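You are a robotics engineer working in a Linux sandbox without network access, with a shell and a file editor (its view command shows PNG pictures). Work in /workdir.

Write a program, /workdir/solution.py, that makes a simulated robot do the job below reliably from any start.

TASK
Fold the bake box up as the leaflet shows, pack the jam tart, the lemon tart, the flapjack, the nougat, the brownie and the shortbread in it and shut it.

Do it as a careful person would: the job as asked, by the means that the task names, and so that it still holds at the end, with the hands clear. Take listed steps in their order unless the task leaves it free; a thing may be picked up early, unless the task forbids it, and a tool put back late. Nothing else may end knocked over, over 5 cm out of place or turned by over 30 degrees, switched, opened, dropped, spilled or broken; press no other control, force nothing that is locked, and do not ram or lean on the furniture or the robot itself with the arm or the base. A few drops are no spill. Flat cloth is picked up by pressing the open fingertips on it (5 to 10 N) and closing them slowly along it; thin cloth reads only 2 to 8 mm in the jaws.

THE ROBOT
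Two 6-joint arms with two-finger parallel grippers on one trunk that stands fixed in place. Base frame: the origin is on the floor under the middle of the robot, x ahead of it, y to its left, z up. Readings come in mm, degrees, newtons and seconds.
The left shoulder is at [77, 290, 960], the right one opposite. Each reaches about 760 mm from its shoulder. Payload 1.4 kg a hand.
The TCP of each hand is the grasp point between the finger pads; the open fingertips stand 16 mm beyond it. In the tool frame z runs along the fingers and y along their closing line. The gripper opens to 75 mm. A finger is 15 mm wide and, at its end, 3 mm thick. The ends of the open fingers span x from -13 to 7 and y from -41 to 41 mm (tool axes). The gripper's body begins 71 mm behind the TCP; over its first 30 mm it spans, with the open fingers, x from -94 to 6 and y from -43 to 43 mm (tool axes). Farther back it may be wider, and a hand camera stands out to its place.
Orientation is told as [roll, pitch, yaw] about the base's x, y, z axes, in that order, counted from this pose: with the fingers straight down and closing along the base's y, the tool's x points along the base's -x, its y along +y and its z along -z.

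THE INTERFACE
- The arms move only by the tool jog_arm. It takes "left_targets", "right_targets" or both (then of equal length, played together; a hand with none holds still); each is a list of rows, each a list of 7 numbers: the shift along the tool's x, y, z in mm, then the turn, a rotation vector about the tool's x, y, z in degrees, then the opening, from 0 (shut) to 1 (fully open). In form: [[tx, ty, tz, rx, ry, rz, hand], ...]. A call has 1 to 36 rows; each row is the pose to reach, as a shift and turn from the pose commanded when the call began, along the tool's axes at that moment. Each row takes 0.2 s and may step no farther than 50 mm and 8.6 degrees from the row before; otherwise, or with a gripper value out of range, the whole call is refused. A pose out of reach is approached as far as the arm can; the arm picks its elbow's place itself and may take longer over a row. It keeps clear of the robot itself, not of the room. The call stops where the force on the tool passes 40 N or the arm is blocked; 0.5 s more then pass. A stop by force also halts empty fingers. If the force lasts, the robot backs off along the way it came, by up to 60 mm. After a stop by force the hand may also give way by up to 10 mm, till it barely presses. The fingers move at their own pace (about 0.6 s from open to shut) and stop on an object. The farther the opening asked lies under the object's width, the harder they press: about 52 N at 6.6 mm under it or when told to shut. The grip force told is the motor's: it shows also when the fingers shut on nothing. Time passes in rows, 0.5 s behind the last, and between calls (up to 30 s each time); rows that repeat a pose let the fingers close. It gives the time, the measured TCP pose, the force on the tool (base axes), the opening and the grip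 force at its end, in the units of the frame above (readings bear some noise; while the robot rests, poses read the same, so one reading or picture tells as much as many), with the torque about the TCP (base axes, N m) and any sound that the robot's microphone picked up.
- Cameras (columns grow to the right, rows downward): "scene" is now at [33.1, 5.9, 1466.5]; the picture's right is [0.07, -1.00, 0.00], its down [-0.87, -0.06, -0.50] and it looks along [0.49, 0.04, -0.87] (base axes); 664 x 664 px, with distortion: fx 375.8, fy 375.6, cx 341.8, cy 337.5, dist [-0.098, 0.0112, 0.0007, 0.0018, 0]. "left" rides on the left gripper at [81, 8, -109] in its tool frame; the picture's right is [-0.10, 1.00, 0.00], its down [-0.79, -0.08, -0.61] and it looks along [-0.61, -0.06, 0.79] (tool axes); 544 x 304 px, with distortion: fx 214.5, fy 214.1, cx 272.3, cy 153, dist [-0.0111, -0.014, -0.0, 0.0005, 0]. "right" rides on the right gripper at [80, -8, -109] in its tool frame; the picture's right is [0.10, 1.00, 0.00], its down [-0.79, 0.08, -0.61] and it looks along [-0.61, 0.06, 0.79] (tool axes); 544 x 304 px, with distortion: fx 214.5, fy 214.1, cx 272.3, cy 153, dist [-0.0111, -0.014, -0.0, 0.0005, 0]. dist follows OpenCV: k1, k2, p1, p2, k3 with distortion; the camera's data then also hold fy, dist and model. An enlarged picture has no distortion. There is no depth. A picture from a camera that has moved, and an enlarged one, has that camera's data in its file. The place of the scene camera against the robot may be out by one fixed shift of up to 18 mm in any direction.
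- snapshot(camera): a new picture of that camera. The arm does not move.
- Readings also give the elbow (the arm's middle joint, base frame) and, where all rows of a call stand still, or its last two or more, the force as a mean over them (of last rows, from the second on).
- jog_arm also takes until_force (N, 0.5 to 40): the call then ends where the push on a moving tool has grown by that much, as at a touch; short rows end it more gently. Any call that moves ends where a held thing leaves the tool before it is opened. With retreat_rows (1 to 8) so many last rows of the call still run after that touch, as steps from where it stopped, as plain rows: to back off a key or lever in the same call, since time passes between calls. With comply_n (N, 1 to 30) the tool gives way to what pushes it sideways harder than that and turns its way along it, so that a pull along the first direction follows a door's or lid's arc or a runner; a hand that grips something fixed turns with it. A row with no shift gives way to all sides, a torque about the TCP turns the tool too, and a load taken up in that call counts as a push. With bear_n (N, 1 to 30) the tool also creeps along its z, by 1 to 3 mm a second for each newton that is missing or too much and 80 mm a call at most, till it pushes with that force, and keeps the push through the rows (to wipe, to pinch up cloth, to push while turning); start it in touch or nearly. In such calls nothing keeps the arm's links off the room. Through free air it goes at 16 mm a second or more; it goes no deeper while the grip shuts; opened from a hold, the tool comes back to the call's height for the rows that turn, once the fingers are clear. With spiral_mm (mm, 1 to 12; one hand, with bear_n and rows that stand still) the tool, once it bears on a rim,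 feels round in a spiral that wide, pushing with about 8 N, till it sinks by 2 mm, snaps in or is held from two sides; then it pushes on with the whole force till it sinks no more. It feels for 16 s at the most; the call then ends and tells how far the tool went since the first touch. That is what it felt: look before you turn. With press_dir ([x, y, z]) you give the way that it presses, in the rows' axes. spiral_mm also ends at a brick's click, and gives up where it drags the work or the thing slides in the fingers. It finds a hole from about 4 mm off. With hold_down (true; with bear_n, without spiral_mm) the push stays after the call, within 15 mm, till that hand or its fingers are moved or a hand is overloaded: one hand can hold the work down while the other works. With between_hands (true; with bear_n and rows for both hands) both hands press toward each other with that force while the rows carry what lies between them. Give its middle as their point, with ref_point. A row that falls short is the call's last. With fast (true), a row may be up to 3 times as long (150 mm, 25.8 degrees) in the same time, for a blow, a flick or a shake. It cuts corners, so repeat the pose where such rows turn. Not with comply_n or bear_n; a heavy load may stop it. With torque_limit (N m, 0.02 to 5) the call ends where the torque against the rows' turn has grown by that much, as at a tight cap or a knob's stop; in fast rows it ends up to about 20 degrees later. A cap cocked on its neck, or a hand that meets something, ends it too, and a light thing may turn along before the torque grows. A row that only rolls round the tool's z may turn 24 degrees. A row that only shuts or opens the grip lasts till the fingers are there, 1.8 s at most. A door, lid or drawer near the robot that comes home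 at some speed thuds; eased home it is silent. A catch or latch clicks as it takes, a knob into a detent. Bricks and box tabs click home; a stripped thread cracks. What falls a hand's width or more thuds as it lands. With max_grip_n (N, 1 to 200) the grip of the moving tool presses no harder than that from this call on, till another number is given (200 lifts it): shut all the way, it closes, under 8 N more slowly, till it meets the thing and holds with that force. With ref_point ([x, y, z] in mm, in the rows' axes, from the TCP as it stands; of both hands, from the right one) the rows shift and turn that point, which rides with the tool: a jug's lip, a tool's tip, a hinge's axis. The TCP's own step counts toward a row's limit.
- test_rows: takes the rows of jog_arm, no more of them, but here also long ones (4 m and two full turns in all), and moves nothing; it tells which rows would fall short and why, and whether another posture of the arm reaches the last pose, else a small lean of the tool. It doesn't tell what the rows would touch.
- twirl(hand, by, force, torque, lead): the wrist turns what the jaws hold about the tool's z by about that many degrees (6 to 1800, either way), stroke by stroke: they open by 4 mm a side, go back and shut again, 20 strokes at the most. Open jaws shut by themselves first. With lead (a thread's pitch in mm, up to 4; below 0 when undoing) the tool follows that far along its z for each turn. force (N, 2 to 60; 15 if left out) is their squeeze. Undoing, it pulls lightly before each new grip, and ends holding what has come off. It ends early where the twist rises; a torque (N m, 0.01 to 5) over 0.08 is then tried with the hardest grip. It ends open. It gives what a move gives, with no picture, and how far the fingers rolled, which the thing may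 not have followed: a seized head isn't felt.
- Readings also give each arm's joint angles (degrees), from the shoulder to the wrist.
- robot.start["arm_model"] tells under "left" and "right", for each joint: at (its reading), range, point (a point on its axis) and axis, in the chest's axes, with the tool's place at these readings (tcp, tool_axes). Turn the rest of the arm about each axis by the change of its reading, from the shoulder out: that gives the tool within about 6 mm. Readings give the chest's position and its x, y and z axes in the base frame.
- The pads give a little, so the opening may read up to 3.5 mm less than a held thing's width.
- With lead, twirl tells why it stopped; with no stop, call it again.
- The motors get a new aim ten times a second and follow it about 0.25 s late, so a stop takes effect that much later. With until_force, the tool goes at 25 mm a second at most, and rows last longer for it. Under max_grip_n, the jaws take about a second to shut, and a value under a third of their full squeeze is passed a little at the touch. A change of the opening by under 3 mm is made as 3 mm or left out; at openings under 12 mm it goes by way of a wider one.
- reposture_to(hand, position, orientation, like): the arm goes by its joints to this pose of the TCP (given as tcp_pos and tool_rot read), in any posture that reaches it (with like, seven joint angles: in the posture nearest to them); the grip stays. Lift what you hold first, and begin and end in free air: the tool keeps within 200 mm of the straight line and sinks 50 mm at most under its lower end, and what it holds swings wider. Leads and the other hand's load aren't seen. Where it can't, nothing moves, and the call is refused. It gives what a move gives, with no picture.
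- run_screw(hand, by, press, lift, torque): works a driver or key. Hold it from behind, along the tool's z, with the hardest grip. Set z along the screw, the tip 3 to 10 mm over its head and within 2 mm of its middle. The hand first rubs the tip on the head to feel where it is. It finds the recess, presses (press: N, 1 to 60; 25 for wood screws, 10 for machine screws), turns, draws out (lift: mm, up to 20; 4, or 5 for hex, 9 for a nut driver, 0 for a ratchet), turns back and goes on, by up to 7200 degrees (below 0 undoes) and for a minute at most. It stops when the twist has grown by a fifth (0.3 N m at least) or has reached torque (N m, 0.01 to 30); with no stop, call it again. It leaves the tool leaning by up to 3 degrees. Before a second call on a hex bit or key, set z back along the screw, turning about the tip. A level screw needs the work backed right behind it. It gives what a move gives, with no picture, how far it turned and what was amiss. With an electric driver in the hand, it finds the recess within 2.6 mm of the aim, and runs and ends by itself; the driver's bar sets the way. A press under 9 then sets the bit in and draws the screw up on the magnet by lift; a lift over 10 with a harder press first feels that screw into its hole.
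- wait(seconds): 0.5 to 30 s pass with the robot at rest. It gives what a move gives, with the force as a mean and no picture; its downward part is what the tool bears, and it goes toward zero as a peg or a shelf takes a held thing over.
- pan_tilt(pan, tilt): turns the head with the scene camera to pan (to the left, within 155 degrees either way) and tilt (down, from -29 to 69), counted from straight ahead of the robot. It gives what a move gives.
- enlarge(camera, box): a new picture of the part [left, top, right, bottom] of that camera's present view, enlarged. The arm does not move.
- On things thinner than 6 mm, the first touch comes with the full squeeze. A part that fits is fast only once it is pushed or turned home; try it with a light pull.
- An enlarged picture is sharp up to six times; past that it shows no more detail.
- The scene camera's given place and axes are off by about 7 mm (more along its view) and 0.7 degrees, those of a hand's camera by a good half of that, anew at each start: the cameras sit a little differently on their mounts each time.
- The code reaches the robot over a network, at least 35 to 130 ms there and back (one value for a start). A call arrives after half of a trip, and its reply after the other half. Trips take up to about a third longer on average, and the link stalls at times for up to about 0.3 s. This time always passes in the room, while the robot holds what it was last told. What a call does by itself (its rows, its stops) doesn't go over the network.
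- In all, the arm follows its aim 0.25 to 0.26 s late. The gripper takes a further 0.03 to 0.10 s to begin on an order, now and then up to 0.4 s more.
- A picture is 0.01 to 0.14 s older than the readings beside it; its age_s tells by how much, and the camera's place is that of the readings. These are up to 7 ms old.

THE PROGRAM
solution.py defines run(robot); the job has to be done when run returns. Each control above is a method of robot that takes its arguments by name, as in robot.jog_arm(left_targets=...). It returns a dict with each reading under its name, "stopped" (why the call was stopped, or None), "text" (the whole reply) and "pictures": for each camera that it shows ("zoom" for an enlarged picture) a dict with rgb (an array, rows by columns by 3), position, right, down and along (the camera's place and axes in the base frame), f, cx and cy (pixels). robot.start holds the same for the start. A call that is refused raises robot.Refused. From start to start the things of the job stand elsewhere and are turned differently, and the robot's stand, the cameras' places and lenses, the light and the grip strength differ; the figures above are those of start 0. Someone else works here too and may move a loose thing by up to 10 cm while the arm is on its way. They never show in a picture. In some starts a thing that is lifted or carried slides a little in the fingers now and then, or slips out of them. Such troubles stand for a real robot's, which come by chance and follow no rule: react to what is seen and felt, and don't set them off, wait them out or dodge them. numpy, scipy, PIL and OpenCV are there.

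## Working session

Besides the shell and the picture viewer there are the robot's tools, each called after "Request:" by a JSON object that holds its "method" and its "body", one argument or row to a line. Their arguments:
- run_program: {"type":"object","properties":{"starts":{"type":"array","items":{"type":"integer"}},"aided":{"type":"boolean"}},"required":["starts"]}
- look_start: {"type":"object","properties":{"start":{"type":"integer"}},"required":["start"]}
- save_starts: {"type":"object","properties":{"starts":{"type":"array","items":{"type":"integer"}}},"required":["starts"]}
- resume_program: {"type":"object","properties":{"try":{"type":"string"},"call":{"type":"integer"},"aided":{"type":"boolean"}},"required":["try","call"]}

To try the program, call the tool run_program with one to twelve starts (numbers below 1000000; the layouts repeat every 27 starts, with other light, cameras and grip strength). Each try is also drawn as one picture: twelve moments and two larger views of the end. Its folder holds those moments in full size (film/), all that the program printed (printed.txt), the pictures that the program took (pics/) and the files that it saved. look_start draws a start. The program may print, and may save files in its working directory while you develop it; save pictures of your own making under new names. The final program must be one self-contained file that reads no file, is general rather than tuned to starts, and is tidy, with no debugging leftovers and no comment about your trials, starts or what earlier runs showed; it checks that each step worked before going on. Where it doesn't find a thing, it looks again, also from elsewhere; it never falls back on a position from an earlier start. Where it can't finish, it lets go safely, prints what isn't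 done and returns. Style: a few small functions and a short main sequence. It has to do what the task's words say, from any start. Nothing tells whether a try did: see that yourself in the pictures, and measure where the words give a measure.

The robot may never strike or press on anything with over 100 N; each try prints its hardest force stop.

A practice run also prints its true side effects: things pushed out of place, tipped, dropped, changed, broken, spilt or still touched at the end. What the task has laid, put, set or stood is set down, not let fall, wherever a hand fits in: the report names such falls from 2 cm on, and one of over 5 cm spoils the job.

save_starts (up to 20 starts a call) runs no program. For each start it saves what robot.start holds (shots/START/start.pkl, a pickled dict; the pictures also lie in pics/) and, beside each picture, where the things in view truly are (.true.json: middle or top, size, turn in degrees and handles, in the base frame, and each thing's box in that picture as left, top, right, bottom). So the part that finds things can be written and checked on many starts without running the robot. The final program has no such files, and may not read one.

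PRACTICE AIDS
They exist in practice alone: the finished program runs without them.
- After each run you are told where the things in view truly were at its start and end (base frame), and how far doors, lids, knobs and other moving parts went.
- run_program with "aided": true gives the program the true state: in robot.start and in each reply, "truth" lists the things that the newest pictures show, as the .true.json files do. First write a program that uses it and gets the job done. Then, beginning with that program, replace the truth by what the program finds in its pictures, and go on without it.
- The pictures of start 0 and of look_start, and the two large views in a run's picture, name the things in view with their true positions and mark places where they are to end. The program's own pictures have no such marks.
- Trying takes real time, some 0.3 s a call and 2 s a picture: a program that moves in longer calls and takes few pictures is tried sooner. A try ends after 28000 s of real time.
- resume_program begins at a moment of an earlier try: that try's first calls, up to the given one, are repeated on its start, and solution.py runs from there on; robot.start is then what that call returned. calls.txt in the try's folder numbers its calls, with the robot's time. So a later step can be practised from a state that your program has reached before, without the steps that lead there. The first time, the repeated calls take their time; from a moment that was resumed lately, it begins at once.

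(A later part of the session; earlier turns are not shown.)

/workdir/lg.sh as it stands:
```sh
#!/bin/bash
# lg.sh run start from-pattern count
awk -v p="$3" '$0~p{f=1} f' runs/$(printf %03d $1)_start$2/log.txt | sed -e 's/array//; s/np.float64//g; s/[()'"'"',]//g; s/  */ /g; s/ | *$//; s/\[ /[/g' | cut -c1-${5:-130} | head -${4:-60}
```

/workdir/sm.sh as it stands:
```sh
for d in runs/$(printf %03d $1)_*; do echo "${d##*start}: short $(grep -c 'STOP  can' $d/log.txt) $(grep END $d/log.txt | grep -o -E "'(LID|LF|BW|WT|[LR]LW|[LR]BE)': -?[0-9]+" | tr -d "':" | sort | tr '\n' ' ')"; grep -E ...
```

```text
truly, at the start (base frame, mm): bake box middle [478.0, 137.0, 741.0], turned -43.0 degrees; jam tart middle [523.0, -313.0, 752.0], turned 38.0 degrees; bake box inside top [479.0, 139.0, 743.0], turned -43.0 degrees; lemon tart middle [587.0, -271.0, 752.0], turned 26.0 degrees; flapjack middle [483.0, -250.0, 753.0], turned 37.0 degrees; nougat middle [547.0, -208.0, 754.0], turned 30.0 degrees; brownie middle [442.0, -187.0, 754.0], turned 41.0 degrees; shortbread middle [506.0, -145.0, 752.0], turned 28.0 degrees; bake box inner wall middle [373.0, 25.0, 741.0], turned to 0.0 degrees (shut 90.0, open 0.0); bake box left front ear middle [324.0, 141.0, 741.0], turned to -0.0 degrees (shut 90.0, open 0.0); bake box wall top middle [391.0, 44.0, 741.0], turned to -0.0 degrees (shut 90.0, open 0.0); bake box front wall middle [409.0, 64.0, 741.0], turned to -0.0 degrees (shut 90.0, open 0.0); bake box left side middle [393.0, 216.0, 741.0], turned to 0.0 degrees (shut 90.0, open 0.0); bake box right front ear middle [492.0, -16.0, 741.0], turned to -0.0 degrees (shut 90.0, open 0.0); bake box right side middle [562.0, 59.0, 741.0], turned to 0.0 degrees (shut 90.0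, open 0.0); bake box left back ear middle [461.0, 289.0, 741.0], turned to 0.0 degrees (shut 90.0, open 0.0)
truly, at the end (base frame, mm): bake box middle [376.0, 82.0, 741.0], turned -2.0 degrees; jam tart middle [325.0, 116.0, 751.0], turned 49.0 degrees; bake box inside top [376.0, 83.0, 743.0], turned -2.0 degrees; lemon tart middle [429.0, 112.0, 751.0], turned 38.0 degrees; flapjack middle [322.0, 60.0, 752.0], turned -92.0 degrees; nougat middle [376.0, 116.0, 753.0], turned 178.0 degrees; brownie middle [423.0, 54.0, 753.0], turned -2.0 degrees; shortbread middle [375.0, 60.0, 751.0], turned 178.0 degrees; baking tray middle [515.0, -229.0, 744.0], turned 33.0 degrees; bake box left back ear middle [313.0, 157.0, 765.0], turned to 89.5 degrees (shut 90.0, open 0.0); bake box back wall middle [379.0, 159.0, 765.0], turned to 88.9 degrees (shut 90.0, open 0.0)
truly, parts that move: bake box inner wall turns from 90 (shut) to 0 (open) degrees: 0 at the start, -7.5 to 107.4 on the way, 99.4 at the end; bake box left front ear turns from 90 (shut) to 0 (open) degrees: -0 at the start, -26.4 to 163.2 on the way, 89.6 at the end; bake box wall top turns from 90 (shut) to 0 (open) degrees: -0 at the start, -0.1 to 98.9 on the way, 79.6 at the end; bake box front wall turns from 90 (shut) to 0 (open) degrees: -0 at the start, -0 to 90.6 on the way, 89.5 at the end; bake box left side turns from 90 (shut) to 0 (open) degrees: 0 at the start, 0 to 145.6 on the way, 89.3 at the end; bake box right front ear turns from 90 (shut) to 0 (open) degrees: -0 at the start, -58.3 to 135.7 on the way, 89.6 at the end; bake box right side turns from 90 (shut) to 0 (open) degrees: 0 at the start, 0 to 157.6 on the way, 90.1 at the end; bake box left back ear turns from 90 (shut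) to 0 (open) degrees: 0 at the start, -26.4 to 152.1 on the way, 89.5 at the end

start 236: the program ran to its end; ended at 1943 s after 856 calls; force stops 0; side effects: none; picture: runs/086_start236/film.png
truly, at the start (base frame, mm): bake box middle [447.0, 318.0, 741.0], turned -27.0 degrees; jam tart middle [360.0, -127.0, 752.0], turned 7.0 degrees; bake box inside top [448.0, 320.0, 743.0], turned -27.0 degrees; lemon tart middle [436.0, -124.0, 752.0], turned -5.0 degrees; flapjack middle [358.0, -52.0, 753.0], turned 6.0 degrees; nougat middle [434.0, -49.0, 754.0], turned -1.0 degrees; brownie middle [355.0, 23.0, 754.0], turned 10.0 degrees; shortbread middle [431.0, 26.0, 752.0], turned -3.0 degrees; bake box left front ear middle [298.0, 280.0, 741.0], turned to -0.0 degrees (shut 90.0, open 0.0); bake box wall top middle [389.0, 205.0, 741.0], turned to -0.0 degrees (shut 90.0, open 0.0); bake box inner wall middle [377.0, 182.0, 741.0], turned to 0.0 degrees (shut 90.0, open 0.0); bake box front wall middle [401.0, 229.0, 741.0], turned to -0.0 degrees (shut 90.0, open 0.0); bake box left side middle [345.0, 371.0, 741.0], turned to 0.0 degrees (shut 90.0, open 0.0); bake box right front ear middle [502.0, 174.0, 741.0], turned to -0.0 degrees (shut 90.0, open 0.0); bake box left back ear middle [391.0, 460.0, 741.0], turned to 0.0 degrees (shut 90.0, open 0.0); bake box right side middle [550.0, 265.0, 741.0], turned to 0.0 degrees (shut 90.0, open 0.0)
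truly, at the end (base frame, mm): bake box middle [368.0, 191.0, 741.0], turned 4.0 degrees; bake box inside top [368.0, 193.0, 743.0], turned 4.0 degrees; flapjack middle [317.0, 165.0, 752.0], turned 4.0 degrees; shortbread middle [370.0, 170.0, 751.0], turned 4.0 degrees; bake box left back ear middle [298.0, 260.0, 765.0], turned to 89.4 degrees (shut 90.0, open 0.0); bake box back wall middle [363.0, 269.0, 765.0], turned to 87.5 degrees (shut 90.0, open 0.0); bake box lid middle [367.0, 198.0, 785.0], turned to 95.2 degrees (shut 90.0, open 0.0); bake box left lid wing middle [282.0, 190.0, 767.0], turned to 92.8 degrees (shut 90.0, open 0.0); bake box left side middle [277.0, 185.0, 765.0], turned to 89.7 degrees (shut 90.0, open 0.0); bake box right lid wing middle [454.0, 202.0, 767.0], turned to 91.5 degrees (shut 90.0, open 0.0); bake box right side middle [459.0, 198.0, 765.0], turned to 90.1 degrees (shut 90.0, open 0.0)
truly, parts that move: bake box left front ear turns from 90 (shut) to 0 (open) degrees: -0 at the start, -42.8 to 132 on the way, 89.6 at the end; bake box wall top turns from 90 (shut) to 0 (open) degrees: -0 at the start, -0 to 97.7 on the way, 79.8 at the end; bake box inner wall turns from 90 (shut) to 0 (open) degrees: 0 at the start, 0 to 106.9 on the way, 99.2 at the end; bake box front wall turns from 90 (shut) to 0 (open) degrees: -0 at the start, -0.1 to 90.6 on the way, 89.5 at the end; bake box left side turns from 90 (shut) to 0 (open) degrees: 0 at the start, 0 to 150.2 on the way, 89.7 at the end; bake box right front ear turns from 90 (shut) to 0 (open) degrees: -0 at the start, -33.3 to 135.2 on the way, 89.6 at the end; bake box left back ear turns from 90 (shut) to 0 (open) degrees: 0 at the start, -42.7 to 148.3 on the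 way, 89.4 at the end; bake box right side turns from 90 (shut) to 0 (open) degrees: 0 at the start, 0 to 150 on the way, 90.1 at the end

start 239: the program ran to its end; ended at 1971 s after 848 calls; force stops 0; side effects: none; picture: runs/086_start239/film.png
truly, at the start (base frame, mm): bake box middle [453.0, 111.0, 741.0], turned 4.0 degrees; jam tart middle [549.0, -159.0, 752.0], turned -133.0 degrees; bake box inside top [453.0, 113.0, 743.0], turned 4.0 degrees; lemon tart middle [493.0, -211.0, 752.0], turned -145.0 degrees; flapjack middle [599.0, -215.0, 753.0], turned -134.0 degrees; nougat middle [543.0, -266.0, 754.0], turned -141.0 degrees; brownie middle [650.0, -270.0, 754.0], turned -130.0 degrees; shortbread middle [594.0, -321.0, 752.0], turned -143.0 degrees; bake box left front ear middle [346.0, 0.0, 741.0], turned to -0.0 degrees (shut 90.0, open 0.0); bake box left side middle [338.0, 102.0, 741.0], turned to 0.0 degrees (shut 90.0, open 0.0); bake box front wall middle [461.0, 11.0, 741.0], turned to -0.0 degrees (shut 90.0, open 0.0); bake box left back ear middle [331.0, 202.0, 741.0], turned to 0.0 degrees (shut 90.0, open 0.0); bake box wall top middle [463.0, -16.0, 741.0], turned to -0.0 degrees (shut 90.0, open 0.0); bake box inner wall middle [465.0, -42.0, 741.0], turned to 0.0 degrees (shut 90.0, open 0.0); bake box back wall middle [445.0, 211.0, 741.0], turned to -0.0 degrees (shut 90.0, open 0.0); bake box left lid wing middle [333.0, 301.0, 741.0], turned to 0.0 degrees (shut 90.0, open 0.0)
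truly, at the end (base frame, mm): bake box middle [411.0, 73.0, 741.0], turned 0.0 degrees; jam tart middle [360.0, 101.0, 751.0], turned -117.0 degrees; bake box inside top [411.0, 74.0, 743.0], turned 0.0 degrees; lemon tart middle [467.0, 103.0, 751.0], turned -129.0 degrees; flapjack middle [360.0, 46.0, 752.0], turned -91.0 degrees; nougat middle [411.0, 102.0, 753.0], turned -90.0 degrees; brownie middle [469.0, 46.0, 753.0], turned -88.0 degrees; shortbread middle [410.0, 55.0, 751.0], turned -1.0 degrees; bake box left back ear middle [346.0, 146.0, 765.0], turned to 89.4 degrees (shut 90.0, open 0.0); bake box back wall middle [411.0, 150.0, 765.0], turned to 87.5 degrees (shut 90.0, open 0.0)
truly, parts that move: bake box left front ear turns from 90 (shut) to 0 (open) degrees: -0 at the start, -47.1 to 123.4 on the way, 89.6 at the end; bake box left side turns from 90 (shut) to 0 (open) degrees: 0 at the start, 0 to 151.6 on the way, 90.4 at the end; bake box front wall turns from 90 (shut) to 0 (open) degrees: -0 at the start, -0 to 90.6 on the way, 89.5 at the end; bake box left back ear turns from 90 (shut) to 0 (open) degrees: 0 at the start, -47 to 149.8 on the way, 89.4 at the end; bake box wall top turns from 90 (shut) to 0 (open) degrees: -0 at the start, -0.2 to 98.6 on the way, 79.1 at the end; bake box inner wall turns from 90 (shut) to 0 (open) degrees: 0 at the start, -5.9 to 108.9 on the way, 99.8 at the end; bake box back wall turns from 90 (shut) to 0 (open) degrees: -0 at the start, -10.5 to 90.5 on the way, 87.5 at the end; bake box left lid wing turns from 90 (shut) to 0 (open) degrees: 0 at the start, 0 to 152.8 on the way, 89.5 at the end

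start 241: the program ran to its end; ended at 1913 s after 848 calls; force stops 0; side effects: none; picture: runs/086_start241/film.png
truly, at the start (base frame, mm): bake box middle [348.0, 329.0, 741.0], turned -21.0 degrees; jam tart middle [321.0, -128.0, 752.0], turned 33.0 degrees; bake box inside top [348.0, 331.0, 743.0], turned -21.0 degrees; lemon tart middle [388.0, -93.0, 752.0], turned 21.0 degrees; flapjack middle [286.0, -61.0, 753.0], turned 32.0 degrees; nougat middle [353.0, -26.0, 754.0], turned 25.0 degrees; brownie middle [251.0, 5.0, 754.0], turned 36.0 degrees; shortbread middle [318.0, 40.0, 752.0], turned 23.0 degrees; bake box front wall middle [311.0, 236.0, 741.0], turned to -0.0 degrees (shut 90.0, open 0.0); bake box wall top middle [302.0, 211.0, 741.0], turned to -0.0 degrees (shut 90.0, open 0.0); bake box inner wall middle [292.0, 186.0, 741.0], turned to 0.0 degrees (shut 90.0, open 0.0); bake box right front ear middle [418.0, 192.0, 741.0], turned to -0.0 degrees (shut 90.0, open 0.0); bake box left front ear middle [203.0, 275.0, 741.0], turned to -0.0 degrees (shut 90.0, open 0.0); bake box right side middle [455.0, 287.0, 741.0], turned to 0.0 degrees (shut 90.0, open 0.0); bake box left side middle [241.0, 371.0, 741.0], turned to 0.0 degrees (shut 90.0, open 0.0); bake box back wall middle [384.0, 422.0, 741.0], turned to -0.0 degrees (shut 90.0, open 0.0)
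truly, at the end (base frame, mm): bake box middle [412.0, 211.0, 741.0], turned 7.0 degrees; bake box inside top [412.0, 213.0, 743.0], turned 7.0 degrees; brownie middle [476.0, 196.0, 753.0], turned -173.0 degrees; shortbread middle [416.0, 187.0, 751.0], turned 7.0 degrees; bake box left back ear middle [338.0, 275.0, 765.0], turned to 89.9 degrees (shut 90.0, open 0.0); bake box back wall middle [402.0, 288.0, 765.0], turned to 87.9 degrees (shut 90.0, open 0.0); bake box left lid wing middle [326.0, 204.0, 767.0], turned to 92.9 degrees (shut 90.0, open 0.0); bake box lid middle [411.0, 218.0, 785.0], turned to 94.7 degrees (shut 90.0, open 0.0); bake box left side middle [321.0, 199.0, 765.0], turned to 89.9 degrees (shut 90.0, open 0.0); bake box right lid wing middle [497.0, 227.0, 767.0], turned to 91.7 degrees (shut 90.0, open 0.0); bake box right side middle [503.0, 223.0, 765.0], turned to 89.6 degrees (shut 90.0, open 0.0); bake box wall top middle [421.0, 138.0, 789.0], turned to 80.7 degrees (shut 90.0, open 0.0); bake box left front ear middle [360.0, 130.0, 765.0], turned to 89.6 degrees (shut 90.0, open 0.0); bake box lid flap middle [420.0, 146.0, 763.0], turned to 85.1 degrees (shut 90.0, open 0.0)
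truly, parts that move: bake box front wall turns from 90 (shut) to 0 (open) degrees: -0 at the start, -0.1 to 90.5 on the way, 89.5 at the end; bake box wall top turns from 90 (shut) to 0 (open) degrees: -0 at the start, -0 to 92.4 on the way, 80.7 at the end; bake box inner wall turns from 90 (shut) to 0 (open) degrees: 0 at the start, 0 to 104.8 on the way, 98.3 at the end; bake box right front ear turns from 90 (shut) to 0 (open) degrees: -0 at the start, -22.9 to 137.1 on the way, 89.6 at the end; bake box left front ear turns from 90 (shut) to 0 (open) degrees: -0 at the start, -35.4 to 147.2 on the way, 89.6 at the end; bake box right side turns from 90 (shut) to 0 (open) degrees: 0 at the start, 0 to 146.5 on the way, 89.6 at the end; bake box left side turns from 90 (shut) to 0 (open) degrees: 0 at the start, 0 to 150.6 on the way, 89.9 at the end; bake box back wall turns from 90 (shut) to 0 (open) degrees: -0 at the start, -5.1 to 90.5 on the way, 87.9 at the end

start 242: the program ran to its end; ended at 1994 s after 858 calls; force stops 0; side effects: none; picture: runs/086_start242/film.png
truly, at the start (base frame, mm): bake box middle [345.0, 235.0, 741.0], turned -15.0 degrees; jam tart middle [228.0, -167.0, 752.0], turned 0.0 degrees; bake box inside top [345.0, 236.0, 743.0], turned -15.0 degrees; lemon tart middle [304.0, -173.0, 752.0], turned -12.0 degrees; flapjack middle [235.0, -93.0, 753.0], turned -1.0 degrees; nougat middle [310.0, -99.0, 754.0], turned -8.0 degrees; brownie middle [241.0, -18.0, 754.0], turned 3.0 degrees; shortbread middle [316.0, -24.0, 752.0], turned -10.0 degrees; baking tray middle [272.0, -96.0, 744.0], turned -5.0 degrees; bake box inner wall middle [305.0, 86.0, 741.0], turned to 0.0 degrees (shut 90.0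, open 0.0); bake box wall top middle [312.0, 112.0, 741.0], turned to -0.0 degrees (shut 90.0, open 0.0); bake box front wall middle [319.0, 138.0, 741.0], turned to -0.0 degrees (shut 90.0, open 0.0); bake box left front ear middle [207.0, 165.0, 741.0], turned to -0.0 degrees (shut 90.0, open 0.0); bake box right front ear middle [430.0, 106.0, 741.0], turned to -0.0 degrees (shut 90.0, open 0.0); bake box left side middle [234.0, 264.0, 741.0], turned to 0.0 degrees (shut 90.0, open 0.0); bake box right side middle [456.0, 205.0, 741.0], turned to 0.0 degrees (shut 90.0, open 0.0)
truly, at the end (base frame, mm): bake box middle [425.0, 165.0, 741.0], turned 14.0 degrees; bake box inside top [425.0, 166.0, 743.0], turned 14.0 degrees; shortbread middle [439.0, 139.0, 751.0], turned 16.0 degrees; bake box left back ear middle [345.0, 221.0, 765.0], turned to 89.5 degrees (shut 90.0, open 0.0); bake box back wall middle [407.0, 239.0, 765.0], turned to 89.3 degrees (shut 90.0, open 0.0); baking tray middle [273.0, -95.0, 744.0], turned -5.0 degrees; bake box lid middle [424.0, 170.0, 785.0], turned to 93.4 degrees (shut 90.0, open 0.0); bake box left lid wing middle [339.0, 147.0, 767.0], turned to 87.8 degrees (shut 90.0, open 0.0); bake box left side middle [336.0, 143.0, 765.0], turned to 89.5 degrees (shut 90.0, open 0.0)
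truly, parts that move: bake box inner wall turns from 90 (shut) to 0 (open) degrees: 0 at the start, -7 to 107.2 on the way, 100 at the end; bake box wall top turns from 90 (shut) to 0 (open) degrees: -0 at the start, -0.1 to 97.3 on the way, 79 at the end; bake box front wall turns from 90 (shut) to 0 (open) degrees: -0 at the start, -0.9 to 90.5 on the way, 89.5 at the end; bake box left front ear turns from 90 (shut) to 0 (open) degrees: -0 at the start, -24.2 to 148.8 on the way, 89.6 at the end; bake box right front ear turns from 90 (shut) to 0 (open) degrees: -0 at the start, -27.7 to 134.6 on the way, 89.6 at the end; bake box left side turns from 90 (shut) to 0 (open) degrees: 0 at the start, 0 to 144.8 on the way, 89.5 at the end; bake box right side turns from 90 (shut) to 0 (open) degrees: 0 at the start, 0 to 146.1 on the way, 89.5 at the end; bake box left lid wing turns from 90 (shut) to 0 (open) degrees: 0 at the start, 0 to 150.1 on the way, 87.8 at the end
```

```bash
cd /workdir && ./sm.sh 86 | cut -c1-110; ./lg.sh 86 221 '== fold_ear' 90 150 | grep -v -E ' s[0-9]+ 0\.[89][0-9] \[[-0-9 ]*\] *$'
```

```text
193: short 0 BW 88 LBE 89 LF 85 LID 94 LLW 88 RBE 90 RLW 93 WT 79 
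203: short 0 BW 90 LBE 90 LF 87 LID 93 LLW 92 RBE 90 RLW 93 WT 80 
211: short 0 BW 88 LBE 90 LF 84 LID 95 LLW 92 RBE 89 RLW 91 WT 80 
213: short 0 BW 88 LBE 89 LF 84 LID 95 LLW 95 RBE 89 RLW 88 WT 80 
214: short 0 BW 88 LBE 89 LF 84 LID 95 LLW 89 RBE 89 RLW 90 WT 81 
1814 #765 TROUBLE the flapjack is not where it was |   
215: short 2 BW 88 LBE 89 LF 85 LID 95 LLW 88 RBE 89 RLW 92 WT 80 
1411 #592 TROUBLE the fingers do not close on the pastry |   
221: short 37 BW 0 LBE 92 LF 0 LID 0 LLW 0 RBE 89 RLW 0 WT 0 
978 #424 TROUBLE it found no way there; nothing moved |   
1112 #498 TROUBLE the other arm is in the way of the right one |   
1142 #509 TROUBLE the other arm is in the way of the right one |   
1172 #520 TROUBLE the other arm is in the way of the right one |   
1201 #531 TROUBLE the other arm is in the way of the right one |   
224: short 0 BW 89 LBE 90 LF 86 LID 94 LLW 90 RBE 94 RLW 93 WT 80 
236: short 0 BW 88 LBE 89 LF 84 LID 95 LLW 93 RBE 89 RLW 92 WT 80 
239: short 0 BW 88 LBE 89 LF 84 LID 95 LLW 90 RBE 90 RLW 93 WT 79 
1625 #664 TROUBLE the back wall does not stay folded |   
241: short 0 BW 88 LBE 90 LF 85 LID 95 LLW 93 RBE 89 RLW 92 WT 81 
242: short 0 BW 89 LBE 90 LF 87 LID 93 LLW 88 RBE 90 RLW 92 WT 79 
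424 #188 07:29 == fold_ear right front ear
424 #188 plan -14 -> 23 [-20. 120. -80.] left right side -1 0
446 #192 slid | [467 383 -171 1] g 2.6 f 17
454 #198 s16 0.96 [2 0 0] LFE=-39 LBE=-38
454 #198 plan 6 -> 23 [-20. -20. 0.] left right side 1 0
471 #202 slid | [445 365 -171 1] g 2.6 f 13
481 #208 plan 23 left 180 0 180 12 40 215 210 30
512 #218 swept | RFE -0 RS 103 [495 352 178 0] 
532 #226 s18 0.96 [2 0 -360] RFE=1 | RS 93 
532 #226 plan 22 left 180 0.6 180 12 40 215 210 30
564 #236 swept | RFE 163 RS 86 
582 #244 s19 0.97 [1 0 -360] RFE=96 | RFE 97 RS 84 
582 #244 07:32 == fold_ear right back ear
582 #244 plan -7 -> -2 [-20. 0. -10.] left right side 1 0
602 #248 slid | RS 89 [472 353 168 0] g 2.6 f 18
610 #254 plan -13 -> -3 [0. -20. 0.] left right side 1 0
626 #258 slid | [469 335 168 1] g 2.6 f 25
635 #264 plan -3 left 180 0 90 24 -40 215 120 -20
666 #274 swept | RS 92 RBE 105 [536 320 154 0] 
686 #282 s22 0.83 [1 0 -360] !LS=116 LFE=-44 !LBE=-53 !RS=71 RBE=67 | RBE 62 [533 318 154 0] 
686 #282 plan 4 -> 13 [-80. 20. 20.] left right side 1 0
704 #286 slid | RS 89 [442 338 174 1] g 2.6 f 18
713 #292 plan -8 -> 8 [-20. 20. 10.] left left side -1 0
729 #296 slid | LS 89 [420 359 -177 1] g 2.6 f 23
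739 #302 plan 8 left 180 0.6 60 24 -40 215 210 30
768 #312 swept | RS 78 RBE 153 
787 #320 s25 0.97 [1 1 1] RBE=90 | RBE 89 
787 #320 07:37 == fold_ear left back ear
787 #320 plan 2 -> 12 [80. 20. 20.] left right side -1 0
804 #324 slid | RS 89 [495 377 -157 1] g 2.6 f 18
811 #330 plan -100 -> 21 [0. -160. 80.] left right side -1 15
826 #334 slid | [498 216 -77 0] g 2.6 f 12
834 #340 plan 8 -> 23 [0. 0. 20.] left left side 1 0
848 #344 slid | [496 220 -58 0] g 2.6 f 18
856 #350 plan 12 -> 23 [-20. -20. 30.] left left side 1 0
871 #354 slid | [473 204 -28 1] g 2.6 f 15
880 #360 plan 23 left 180 0 180 12 40 -115 120 30
910 #370 swept | LS 82 LBE 156 [476 204 -29 0] 
929 #378 s30 0.97 [0 0 0] LBE=91 | LBE 92 
929 #378 07:39 == fold_ear left front ear
929 #378 plan 8 right 20 1 180 24 40 100 120 0
 TEXT right hand out of reach approached as far as the arm can: row 24 row 24: the arm would meet the other arm; short by 21.0 mm and 1.0 degrees
948 #382 STOP can: row 24 row 24: the arm would meet the other arm; short by 21.0 mm and 1.0 degrees | g 34.2 f 0
949 #384 STOP can: row 1 row 1: the arm would meet the other arm; short by 21.0 mm and 1.0 degrees | g 34.2 f 0
951 #386 STOP can: row 1 row 1: the arm would meet the other arm; short by 21.0 mm and 1.0 degrees | g 34.2 f 0
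952 #388 STOP can: row 1 row 1: the arm would meet the other arm; short by 33.0 mm and 1.0 degrees | g 34.2 f 0
954 #391 STOP can: row 1 row 1: the arm would meet the other arm; short by 10.0 mm and 0.0 degrees | g 34.2 f 0
955 #393 STOP can: row 1 row 1: the arm would meet the other arm; short by 11.0 mm and 0.0 degrees | g 34.2 f 0
957 #395 STOP can: row 1 row 1: the arm would meet the other arm; short by 12.0 mm and 0.0 degrees | g 34.2 f 0
958 #397 STOP can: row 1 row 1: the arm would meet the other arm; short by 12.0 mm and 0.0 degrees | g 34.2 f 0
960 #399 STOP can: row 1 row 1: the arm would meet the other arm; short by 11.0 mm and 0.0 degrees | g 34.2 f 0
961 #401 STOP can: row 1 row 1: the arm would meet the other arm; short by 12.0 mm and 0.0 degrees | g 34.2 f 0
963 #403 STOP can: row 1 row 1: the arm would meet the other arm; short by 14.0 mm and 0.0 degrees | g 34.2 f 0
964 #405 STOP can: row 1 row 1: the arm would meet the other arm; short by 13.0 mm and 0.0 degrees | g 34.2 f 0
966 #407 STOP can: row 1 row 1: the arm would meet the other arm; short by 13.0 mm and 0.0 degrees | g 34.2 f 0
968 #409 STOP can: row 1 row 1: the arm would meet the other arm; short by 13.0 mm and 0.0 degrees | g 34.2 f 0
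969 #411 STOP can: row 1 row 1: the arm would meet the other arm; short by 12.0 mm and 0.0 degrees | g 34.2 f 0
971 #413 STOP can: row 1 row 1: the arm would meet the other arm; short by 14.0 mm and 0.0 degrees | g 34.2 f 0
972 #415 STOP can: row 1 row 1: the arm would meet the other arm; short by 13.0 mm and 0.0 degrees | g 34.2 f 0
974 #417 STOP can: row 1 row 1: the arm would meet the other arm; short by 13.0 mm and 0.0 degrees | g 34.2 f 0
975 #419 STOP can: row 1 row 1: the arm would meet the other arm; short by 13.0 mm and 0.0 degrees | g 34.2 f 0
977 #421 STOP can: row 1 row 1: the arm would meet the other arm; short by 13.0 mm and 0.0 degrees | g 34.2 f 0
978 #423 STOP can: row 1 row 1: the arm would meet the other arm; short by 14.0 mm and 1.0 degrees | g 34.2 f 0
978 #424 TROUBLE it found no way there; nothing moved
997 #435 s31 0.97 [0 0 0] LFE=-38 | [468 204 -29 0] 
997 #435 07:41 == fold_ear left front ear
997 #435 plan 10 right 20 1 180 24 40 100 120 0
1016 #439 STOP can: row 24 row 24: the arm would meet the other arm; short by 20.0 mm and 1.0 degrees | g 34.2 f 0
1018 #441 STOP can: row 1 row 1: the arm would meet the other arm; short by 23.0 mm and 1.0 degrees | g 34.2 f 0
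1019 #443 STOP can: row 1 row 1: the arm would meet the other arm; short by 6.0 mm and 0.0 degrees | g 34.2 f 0
1020 #445 STOP can: row 1 row 1: the arm would meet the other arm; short by 26.0 mm and 1.0 degrees | g 34.2 f 0
1022 #448 STOP can: row 1 row 1: the arm would meet the other arm; short by 9.0 mm and 0.0 degrees | g 34.2 f 0
1024 #450 STOP can: row 1 row 1: the arm would meet the other arm; short by 11.0 mm and 0.0 degrees | g 34.2 f 0
1025 #452 STOP can: row 1 row 1: the arm would meet the other arm; short by 12.0 mm and 0.0 degrees | g 34.2 f 0
1027 #454 STOP can: row 1 row 1: the arm would meet the other arm; short by 13.0 mm and 0.0 degrees | g 34.2 f 0
1028 #456 STOP can: row 1 row 1: the arm would meet the other arm; short by 12.0 mm and 0.0 degrees | g 34.2 f 0
1030 #458 STOP can: row 1 row 1: the arm would meet the other arm; short by 13.0 mm and 0.0 degrees | g 34.2 f 0
1031 #460 STOP can: row 1 row 1: the arm would meet the other arm; short by 11.0 mm and 0.0 degrees | g 34.2 f 0
1033 #462 STOP can: row 1 row 1: the arm would meet the other arm; short by 12.0 mm and 0.0 degrees | g 34.2 f 0
1034 #464 STOP can: row 1 row 1: the arm would meet the other arm; short by 13.0 mm and 0.0 degrees | g 34.2 f 0
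1036 #466 STOP can: row 1 row 1: the arm would meet the other arm; short by 12.0 mm and 0.0 degrees | g 34.2 f 0
```

```bash
cd /workdir; ls; wc -l src/*; cat src/a_arm.py
```

```text
__pycache__
core.py
dev.py
final.py
lg.sh
lib.py
mk.sh
mkfinal.py
mont.py
my
pics
runs
shots
sm.sh
solution.py
src
start0
vis.py
  297 src/a_arm.py
   97 src/b_box.py
  287 src/c_see.py
   74 src/c_seefood.py
  134 src/c_view.py
  172 src/d_plan.py
  281 src/e_fold.py
  138 src/f_pack.py
  108 src/g_shut.py
  204 src/h_job.py
 1792 total
import contextlib
import copy
import itertools
import math
import re
from typing import NamedTuple

import cv2
import numpy as np
from scipy.ndimage import gaussian_filter, map_coordinates
from scipy.optimize import least_squares
from scipy.spatial import ConvexHull
from scipy.spatial.distance import cdist
from scipy.spatial.transform import Rotation

# Lengths are in mm, angles in degrees, forces in newtons.
HANDS = ('left', 'right')
SHOULDER = {'left': np.array([60, 300, 960.0]), 'right': np.array([60, -300, 960.0])}
LIMITS = np.array([[-140, -88, 24, -88, -88, -118], [140, 118, 175, 88, 88, 118]])
STIFFNESS = np.array([80, 80, 80, 10, 10, 10]) * 1000.0
LEVERS = np.array([400, 400, 350, 220, 170, 60])
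FRICTION = np.array([0.17, 0.45, 0.4, 0.3, 0.27, 0.25])
DOWN = np.diag([-1.0, 1.0, -1.0])
X, Y, UP = np.eye(3)
TIP = np.array([-2, 0, 15.5])
TABLE, CARD = 740.0, 2.8


class Trouble(Exception):
    """A step cannot go on."""


def other(hand):
    return HANDS[hand == 'left']


def unit(v):
    return v / np.linalg.norm(v, axis=-1, keepdims=True)


def turn(axis, angle):
    """The rotation matrices about an axis, for one angle or an array of them."""
    x, y, z = axis
    K = np.array([[0, -z, y], [z, 0, -x], [-y, x, 0]]) / np.sqrt(x * x + y * y + z * z)
    a = np.radians(angle)[..., None, None]
    return np.eye(3) + np.sin(a) * K + (1 - np.cos(a)) * (K @ K)


def spun(vector):
    return Rotation.from_rotvec(vector, degrees=True).as_matrix()


def spin_of(R):
    return Rotation.from_matrix(R).as_rotvec(degrees=True)


def polar(a, b, angle):
    return a * np.cos(np.radians(angle)) + b * np.sin(np.radians(angle))


def aim(azimuth, tilt, roll):
    """The fingers point down, lean by tilt toward azimuth, and are rolled about themselves."""
    return turn(UP, azimuth) @ turn(-Y, tilt) @ turn(UP, roll) @ DOWN


def chain(hand, q):
    """The joints' places and axes, the TCP and the tool's axes at these joint angles."""
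    p, R, points, axes = SHOULDER[hand], np.eye(3), [], []
    for axis, angle, link in zip((UP, Y, Y, Y, UP, X), q - [0, 0, 90, 0, 0, 0],
                                 ((20, 0, 0), (0, 0, 264), (245, 0, 60), (74, 0, 0), (0, 0, 0), (166.3, 0, -44))):
        points.append(p)
        axes.append(R @ axis)
        R = R @ turn(axis, angle)
        p = p + R @ link
    return np.array(points), np.array(axes), p, R @ turn(Y, 90)


def forward(hand, q):
    return chain(hand, q)[2:]


def inverse(hand, p, R):
    """The joint angles of tool poses, and how many degrees each pose keeps from the nearest limit."""
    w = p - 166.3 * R[..., 2] - 44 * R[..., 0] - SHOULDER[hand]
    azimuth = np.degrees(np.arctan2(w[..., 1], w[..., 0]))
    R = turn(UP, -azimuth) @ R
    yaw = np.degrees(np.arcsin(np.clip(R[..., 1, 2], -1, 1)))
    pitch = np.arctan2(-R[..., 0, 2], -R[..., 2, 2]) + np.pi / 2
    r, h = np.hypot(w[..., 0], w[..., 1]) - 20 - 74 * np.cos(pitch), w[..., 2] + 74 * np.sin(pitch)
    d, a, b = np.minimum(np.hypot(r, h), 514.1), 264.0, 252.2
    shoulder = 90 - np.degrees(np.arctan2(h, r) + np.arccos(np.clip((a * a + d * d - b * b) / (2 * a * d), -1, 1)))
    elbow = 193.76 - np.degrees(np.arccos(np.clip((a * a + b * b - d * d) / (2 * a * b), -1, 1)))
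    pitch = np.degrees(pitch)
    M = np.swapaxes(turn(Y, pitch) @ turn(UP, yaw) @ turn(Y, 90), -1, -2) @ R
    roll = np.degrees(np.arctan2(M[..., 1, 0], M[..., 0, 0]))
    q = np.stack([azimuth, shoulder, elbow, pitch - shoulder - elbow + 90, yaw, roll], -1)
    return q, np.minimum(np.minimum(q - LIMITS[0], LIMITS[1] - q).min(-1), a + b - np.hypot(r, h))


class Pose:
    """A hand's true pose and opening, with the force that it is to exert at a point."""

    def __init__(self, point, R, gap, force=(0, 0, 0), tool_point=TIP):
        self.point, self.R, self.gap, self.force = np.array(point, float), R, gap, np.array(force, float)
        self.p, self.extra = self.point - R @ tool_point, np.zeros(6)

    def shifted(self, by, gap=None):
        return Pose(self.p + self.R @ TIP + by, self.R, self.gap if gap is None else gap)

    def finger(self, sign):
        return self.p + self.R @ (TIP + sign * self.gap / 2 * Y)

    def hull(self):
        """Points all over the hand and its camera."""
        return (HAND + self.gap / 2 * np.outer(FINGER_SIDE, Y)) @ self.R.T + self.p


def hand_shape():
    """Points on the shut hand in the tool's axes, and the way each goes as it opens."""
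    points = []
    for z, x0, thick in ((15.5, -8, 3.5), (5, -15, 5), (-5, -22, 7), (-17, -31, 10), (-30, -42, 14), (-42, -52, 19), (-55, -68, 25)):
        points += [(x, s * y, z, s) for x in np.linspace(x0, 5, 2 - x0 // 20) for s in (-1, 1) for y in (0, thick)]
    points += [(x, y, z, 0) for x in np.linspace(-94, 6, 5) for y in np.linspace(-55, 55, 5) for z in (-72, -100)]
    points += [(-44 + 32 * np.cos(a), 32 * np.sin(a), z, 0) for a in np.arange(6) * np.pi / 3 for z in (-130, -160, -190)]
    points += [(88 + x, y, -118 + z, 0) for x in (-17, 17) for y in (-22, 22) for z in (-17, 17)]
    points += [(x, 0, -149 + 0.3 * x, 0) for x in (10, 40)]
    return np.array(points)[:, :3], np.array(points)[:, 3]


HAND, FINGER_SIDE = hand_shape()
CORNERS = np.array([*itertools.product((-94, 6), (-55, 55), (-72, -100)), *itertools.product([105], (-22, 22), (-101, -135)), TIP])


def arm_balls(hand, poses):
    """Balls (x, y, z, radius) that cover the arm and its hand in these poses."""
    balls = []
    for pose in poses:
        joints = chain(hand, inverse(hand, pose.p, pose.R)[0])[0]
        line = np.vstack([np.linspace(joints[1], joints[2], 5), np.linspace(joints[2], joints[3], 6), joints[4]])
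        balls += [np.c_[line, np.full(len(line), 50)], np.c_[pose.hull(), np.full(len(HAND), 3)]]
    return np.vstack(balls)


def arm_parts(hand, pose):
    """Groups of points whose outlines cover the arm in a picture."""
    hull, (joints, axes) = pose.hull(), chain(hand, inverse(hand, pose.p, pose.R)[0])[:2]
    ball = 62 * np.vstack([np.eye(3), -np.eye(3), unit(np.array(list(itertools.product((-1, 1), repeat=3))))])
    kink = 0.73 * joints[2] + 0.27 * joints[3] + 0.18 * np.cross(joints[3] - joints[2], axes[2])
    links = [np.vstack([end + ball for end in ends]) for ends in (joints[1:3], [kink, *joints[2:4]], joints[3:5])]
    return [hull[FINGER_SIDE == 1], hull[FINGER_SIDE == -1], hull[(FINGER_SIDE == 0) & (HAND[:, 0] < 8)], hull[HAND[:, 0] > 8]] + links


def clearance(a, b):
    return (cdist(a[:, :3], b[:, :3]) - a[:, 3:] - b[:, 3]).min()


def leeway(hand, p, R):
    """How far tool poses keep from the joints' limits and from the board that the arms stand on."""
    x, z = (R[..., k, :] @ CORNERS.T + p[..., k, None] for k in (0, 2))
    return np.minimum(inverse(hand, p, R)[1], 0.8 * np.maximum(x - 182, z - 888).min(-1))


def reach(hand, poses):
    return leeway(hand, np.array([x.p for x in poses]), np.array([x.R for x in poses])).min()


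def in_steps(stations, step):
    """The rows (place, axes, opening) that lead from the first station through the others, slowly near the table."""
    rows = []
    for (p0, R0, g0), (p1, R1, g1) in zip(stations, stations[1:]):
        spin, most = spin_of(R0.T @ R1), min(step, 14 if min(p0[2], p1[2]) < TABLE + 70 else 45)
        n = int(max(np.linalg.norm(p1 - p0) / most, np.linalg.norm(spin) / min(8, step))) + 1
        rows += [(p0 + t * (p1 - p0), R0 @ spun(t * spin), g0 + t * (g1 - g0)) for t in np.arange(1, n + 1) / n]
    return rows


class Arms:
    """Moves the hands by true poses: it allows for the joints' zero errors and for their give under load."""

    def __init__(self, robot):
        self.robot, self.reply = robot, robot.start
        self.zero = {h: np.zeros(6) for h in HANDS}
        self.laden, self.clicks = False, 0
        self.lose_track()

    def lose_track(self):
        """At the start and after a stop, only the readings tell what the arms were last told."""
        self.told = {h: (*self.read(h), self.gap(h)) for h in HANDS}
        self.trail = {h: self.joints(h) - self.zero[h] for h in HANDS}
        self.unsure = set(HANDS)

    def read(self, hand):
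        R = Rotation.from_euler('xyz', self.reply[hand + '_tool_rot'], degrees=True).as_matrix() @ DOWN
        return np.array(self.reply[hand + '_tcp_pos'], float), R

    def gap(self, hand):
        return self.reply[hand + '_finger_gap']

    def joints(self, hand):
        return inverse(hand, *self.read(hand))[0] + self.zero[hand]

    def pose(self, hand):
        p, R = forward(hand, self.joints(hand))
        return Pose(p + R @ TIP, R, self.gap(hand))

    def posture(self, hand, pose):
        """The joint angles for a pose. Where the wrist does not bend so far, the fingertips still go to their place."""
        q, (low, high) = inverse(hand, pose.p, pose.R)[0], (0.985 * LIMITS + self.zero[hand])[:, 3:]
        for _ in range(3):
            if np.any((q[3:] < low) | (q[3:] > high)):
                R = forward(hand, np.r_[q[:3], np.clip(q[3:], low, high)])[1]
                q = inverse(hand, pose.point + R @ pose.R.T @ (pose.p - pose.point), R)[0]
        return q

    def command(self, hand, pose):
        q = self.posture(hand, pose)
        points, axes = chain(hand, q)[:2]
        give = np.degrees(np.cross(axes, pose.point - points) @ pose.force / STIFFNESS)
        q = q - self.zero[hand]
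        self.trail[hand] = np.clip(self.trail[hand], q - FRICTION, q + FRICTION)
        return (*forward(hand, np.clip(2 * q - self.trail[hand] + give + pose.extra, *0.985 * LIMITS)), pose.gap)

    def move(self, hand, way, step=30.0, **options):
        """Goes through these poses, by at most step mm in a row. A slip of card or a row that falls short does not end it."""
        rows = in_steps([self.told[hand]] + [self.command(hand, pose) for pose in way], step)
        while rows:
            due, rows = len(rows), in_steps([self.told[hand]] + rows, step)
            count, (p0, R0, _) = math.ceil(len(rows) / math.ceil(len(rows) / 36)), self.told[hand]
            targets = [[*map(float, R0.T @ (p - p0)), *map(float, spin_of(R0.T @ R)), float(np.clip(g / 75, 0, 1))] for p, R, g in rows[:count]]
            self.reply = self.robot.jog_arm(**{hand + '_targets': targets}, **options)
            self.told[hand], stop, short = rows[count - 1], self.reply['stopped'], self.reply['text'].partition('out of reach')[2]
            self.clicks += self.reply['text'].count('click')
            if stop or short:
                self.lose_track()
                note('STOP ' + (stop or short[30:].split(chr(10))[0])[:90], hand)
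                lost = self.laden and (self.gap(hand) < 12 or self.reply[hand + '_finger_force'] < 0.3)
                if stop and (lost or 'left the tool' not in stop):
                    self.laden &= not lost
                    raise Trouble(f'the {hand} arm was stopped: {stop}')
                count = int(re.search(r'row (\d+)', f'{stop or short} row {count}')[1])
                self.anchor(hand)
            rows = rows[max(count, len(rows) - due + 1):]

    def follow(self, hand, way, most=8.0, extra=np.zeros(6), tries=1, **options):
        """Goes pose by pose, and makes up for what the soft joints lag with up to so much more force."""
        for pose in way:
            for _ in range(tries):
                pose.extra = extra
                self.move(hand, [pose], 14, **options)
                extra = extra + 0.8 * (self.posture(hand, pose) - self.joints(hand))
                extra = extra / max(1, np.abs(np.radians(extra) * STIFFNESS / LEVERS).max() / most)
                if np.linalg.norm(self.pose(hand).p - pose.p) < 7:
                    break
        return extra

    def way_to(self, hand, goal, height):
        """The poses that lead up, across by the joints, and down to the goal."""
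        def raised(pose, most=np.inf):
            high = pose.shifted(np.clip(TABLE + height - pose.point[2], 0, most) * UP)
            home = unit((SHOULDER[hand] - high.p) * [1, 1, 0])
            for _ in range(15):
                if inverse(hand, high.p, high.R)[0][2] < LIMITS[0, 2] + 3:
                    high = high.shifted(8 * home)
            return high
        here = self.pose(hand).shifted(0 * UP, self.told[hand][2])
        start, end = (inverse(hand, pose.p, pose.R)[0] for pose in (raised(here), raised(goal)))
        across = [forward(hand, q) for q in np.linspace(start, end, int(np.abs(start - end).max() / 7) + 2)]
        return [raised(here, 60), raised(here)] + [raised(Pose(p + R @ TIP, R, goal.gap)) for p, R in across[1:]] + [raised(goal, 60), goal]

    def travel(self, hand, goal, height=130):
        """Goes to the goal over the top of things, and slowly where it is low."""
        way, idle = self.way_to(hand, goal, height), arm_balls(other(hand), [self.pose(other(hand))])
        room = [clearance(arm_balls(hand, [pose]), idle) for pose in way]
        if min(room) < min(12, room[0] - 3):
            raise Trouble(f'the other arm is in the way of the {hand} one')
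        self.move(hand, way, 45)

    def park(self, *hands):
        for hand in hands:
            if np.linalg.norm(self.pose(hand).p - PARKED[hand].p) > 30:
                self.travel(hand, PARKED[hand])
            if hand in self.unsure:
                self.anchor(hand)

    def anchor(self, hand):
        """Rows count from the pose last commanded, which only an absolute move makes known."""
        p, R = self.told[hand][:2]
        self.reply = self.robot.reposture_to(hand=hand, position=p.tolist(), like=list(self.reply[hand + '_joint angles']),
                                             orientation=Rotation.from_matrix(R @ DOWN).as_euler('xyz', degrees=True).tolist())
        self.unsure.discard(hand)

    def wait(self, seconds):
        self.reply = self.robot.wait(seconds=seconds)


# From here the hands' cameras overlook the box, and the arms hide nothing from the head.
PARKED = {'left': Pose([254, 495, 995], aim(-25, 31, 8), 75), 'right': Pose([310, -350, 1075], aim(25, 34, 5), 75)}
```

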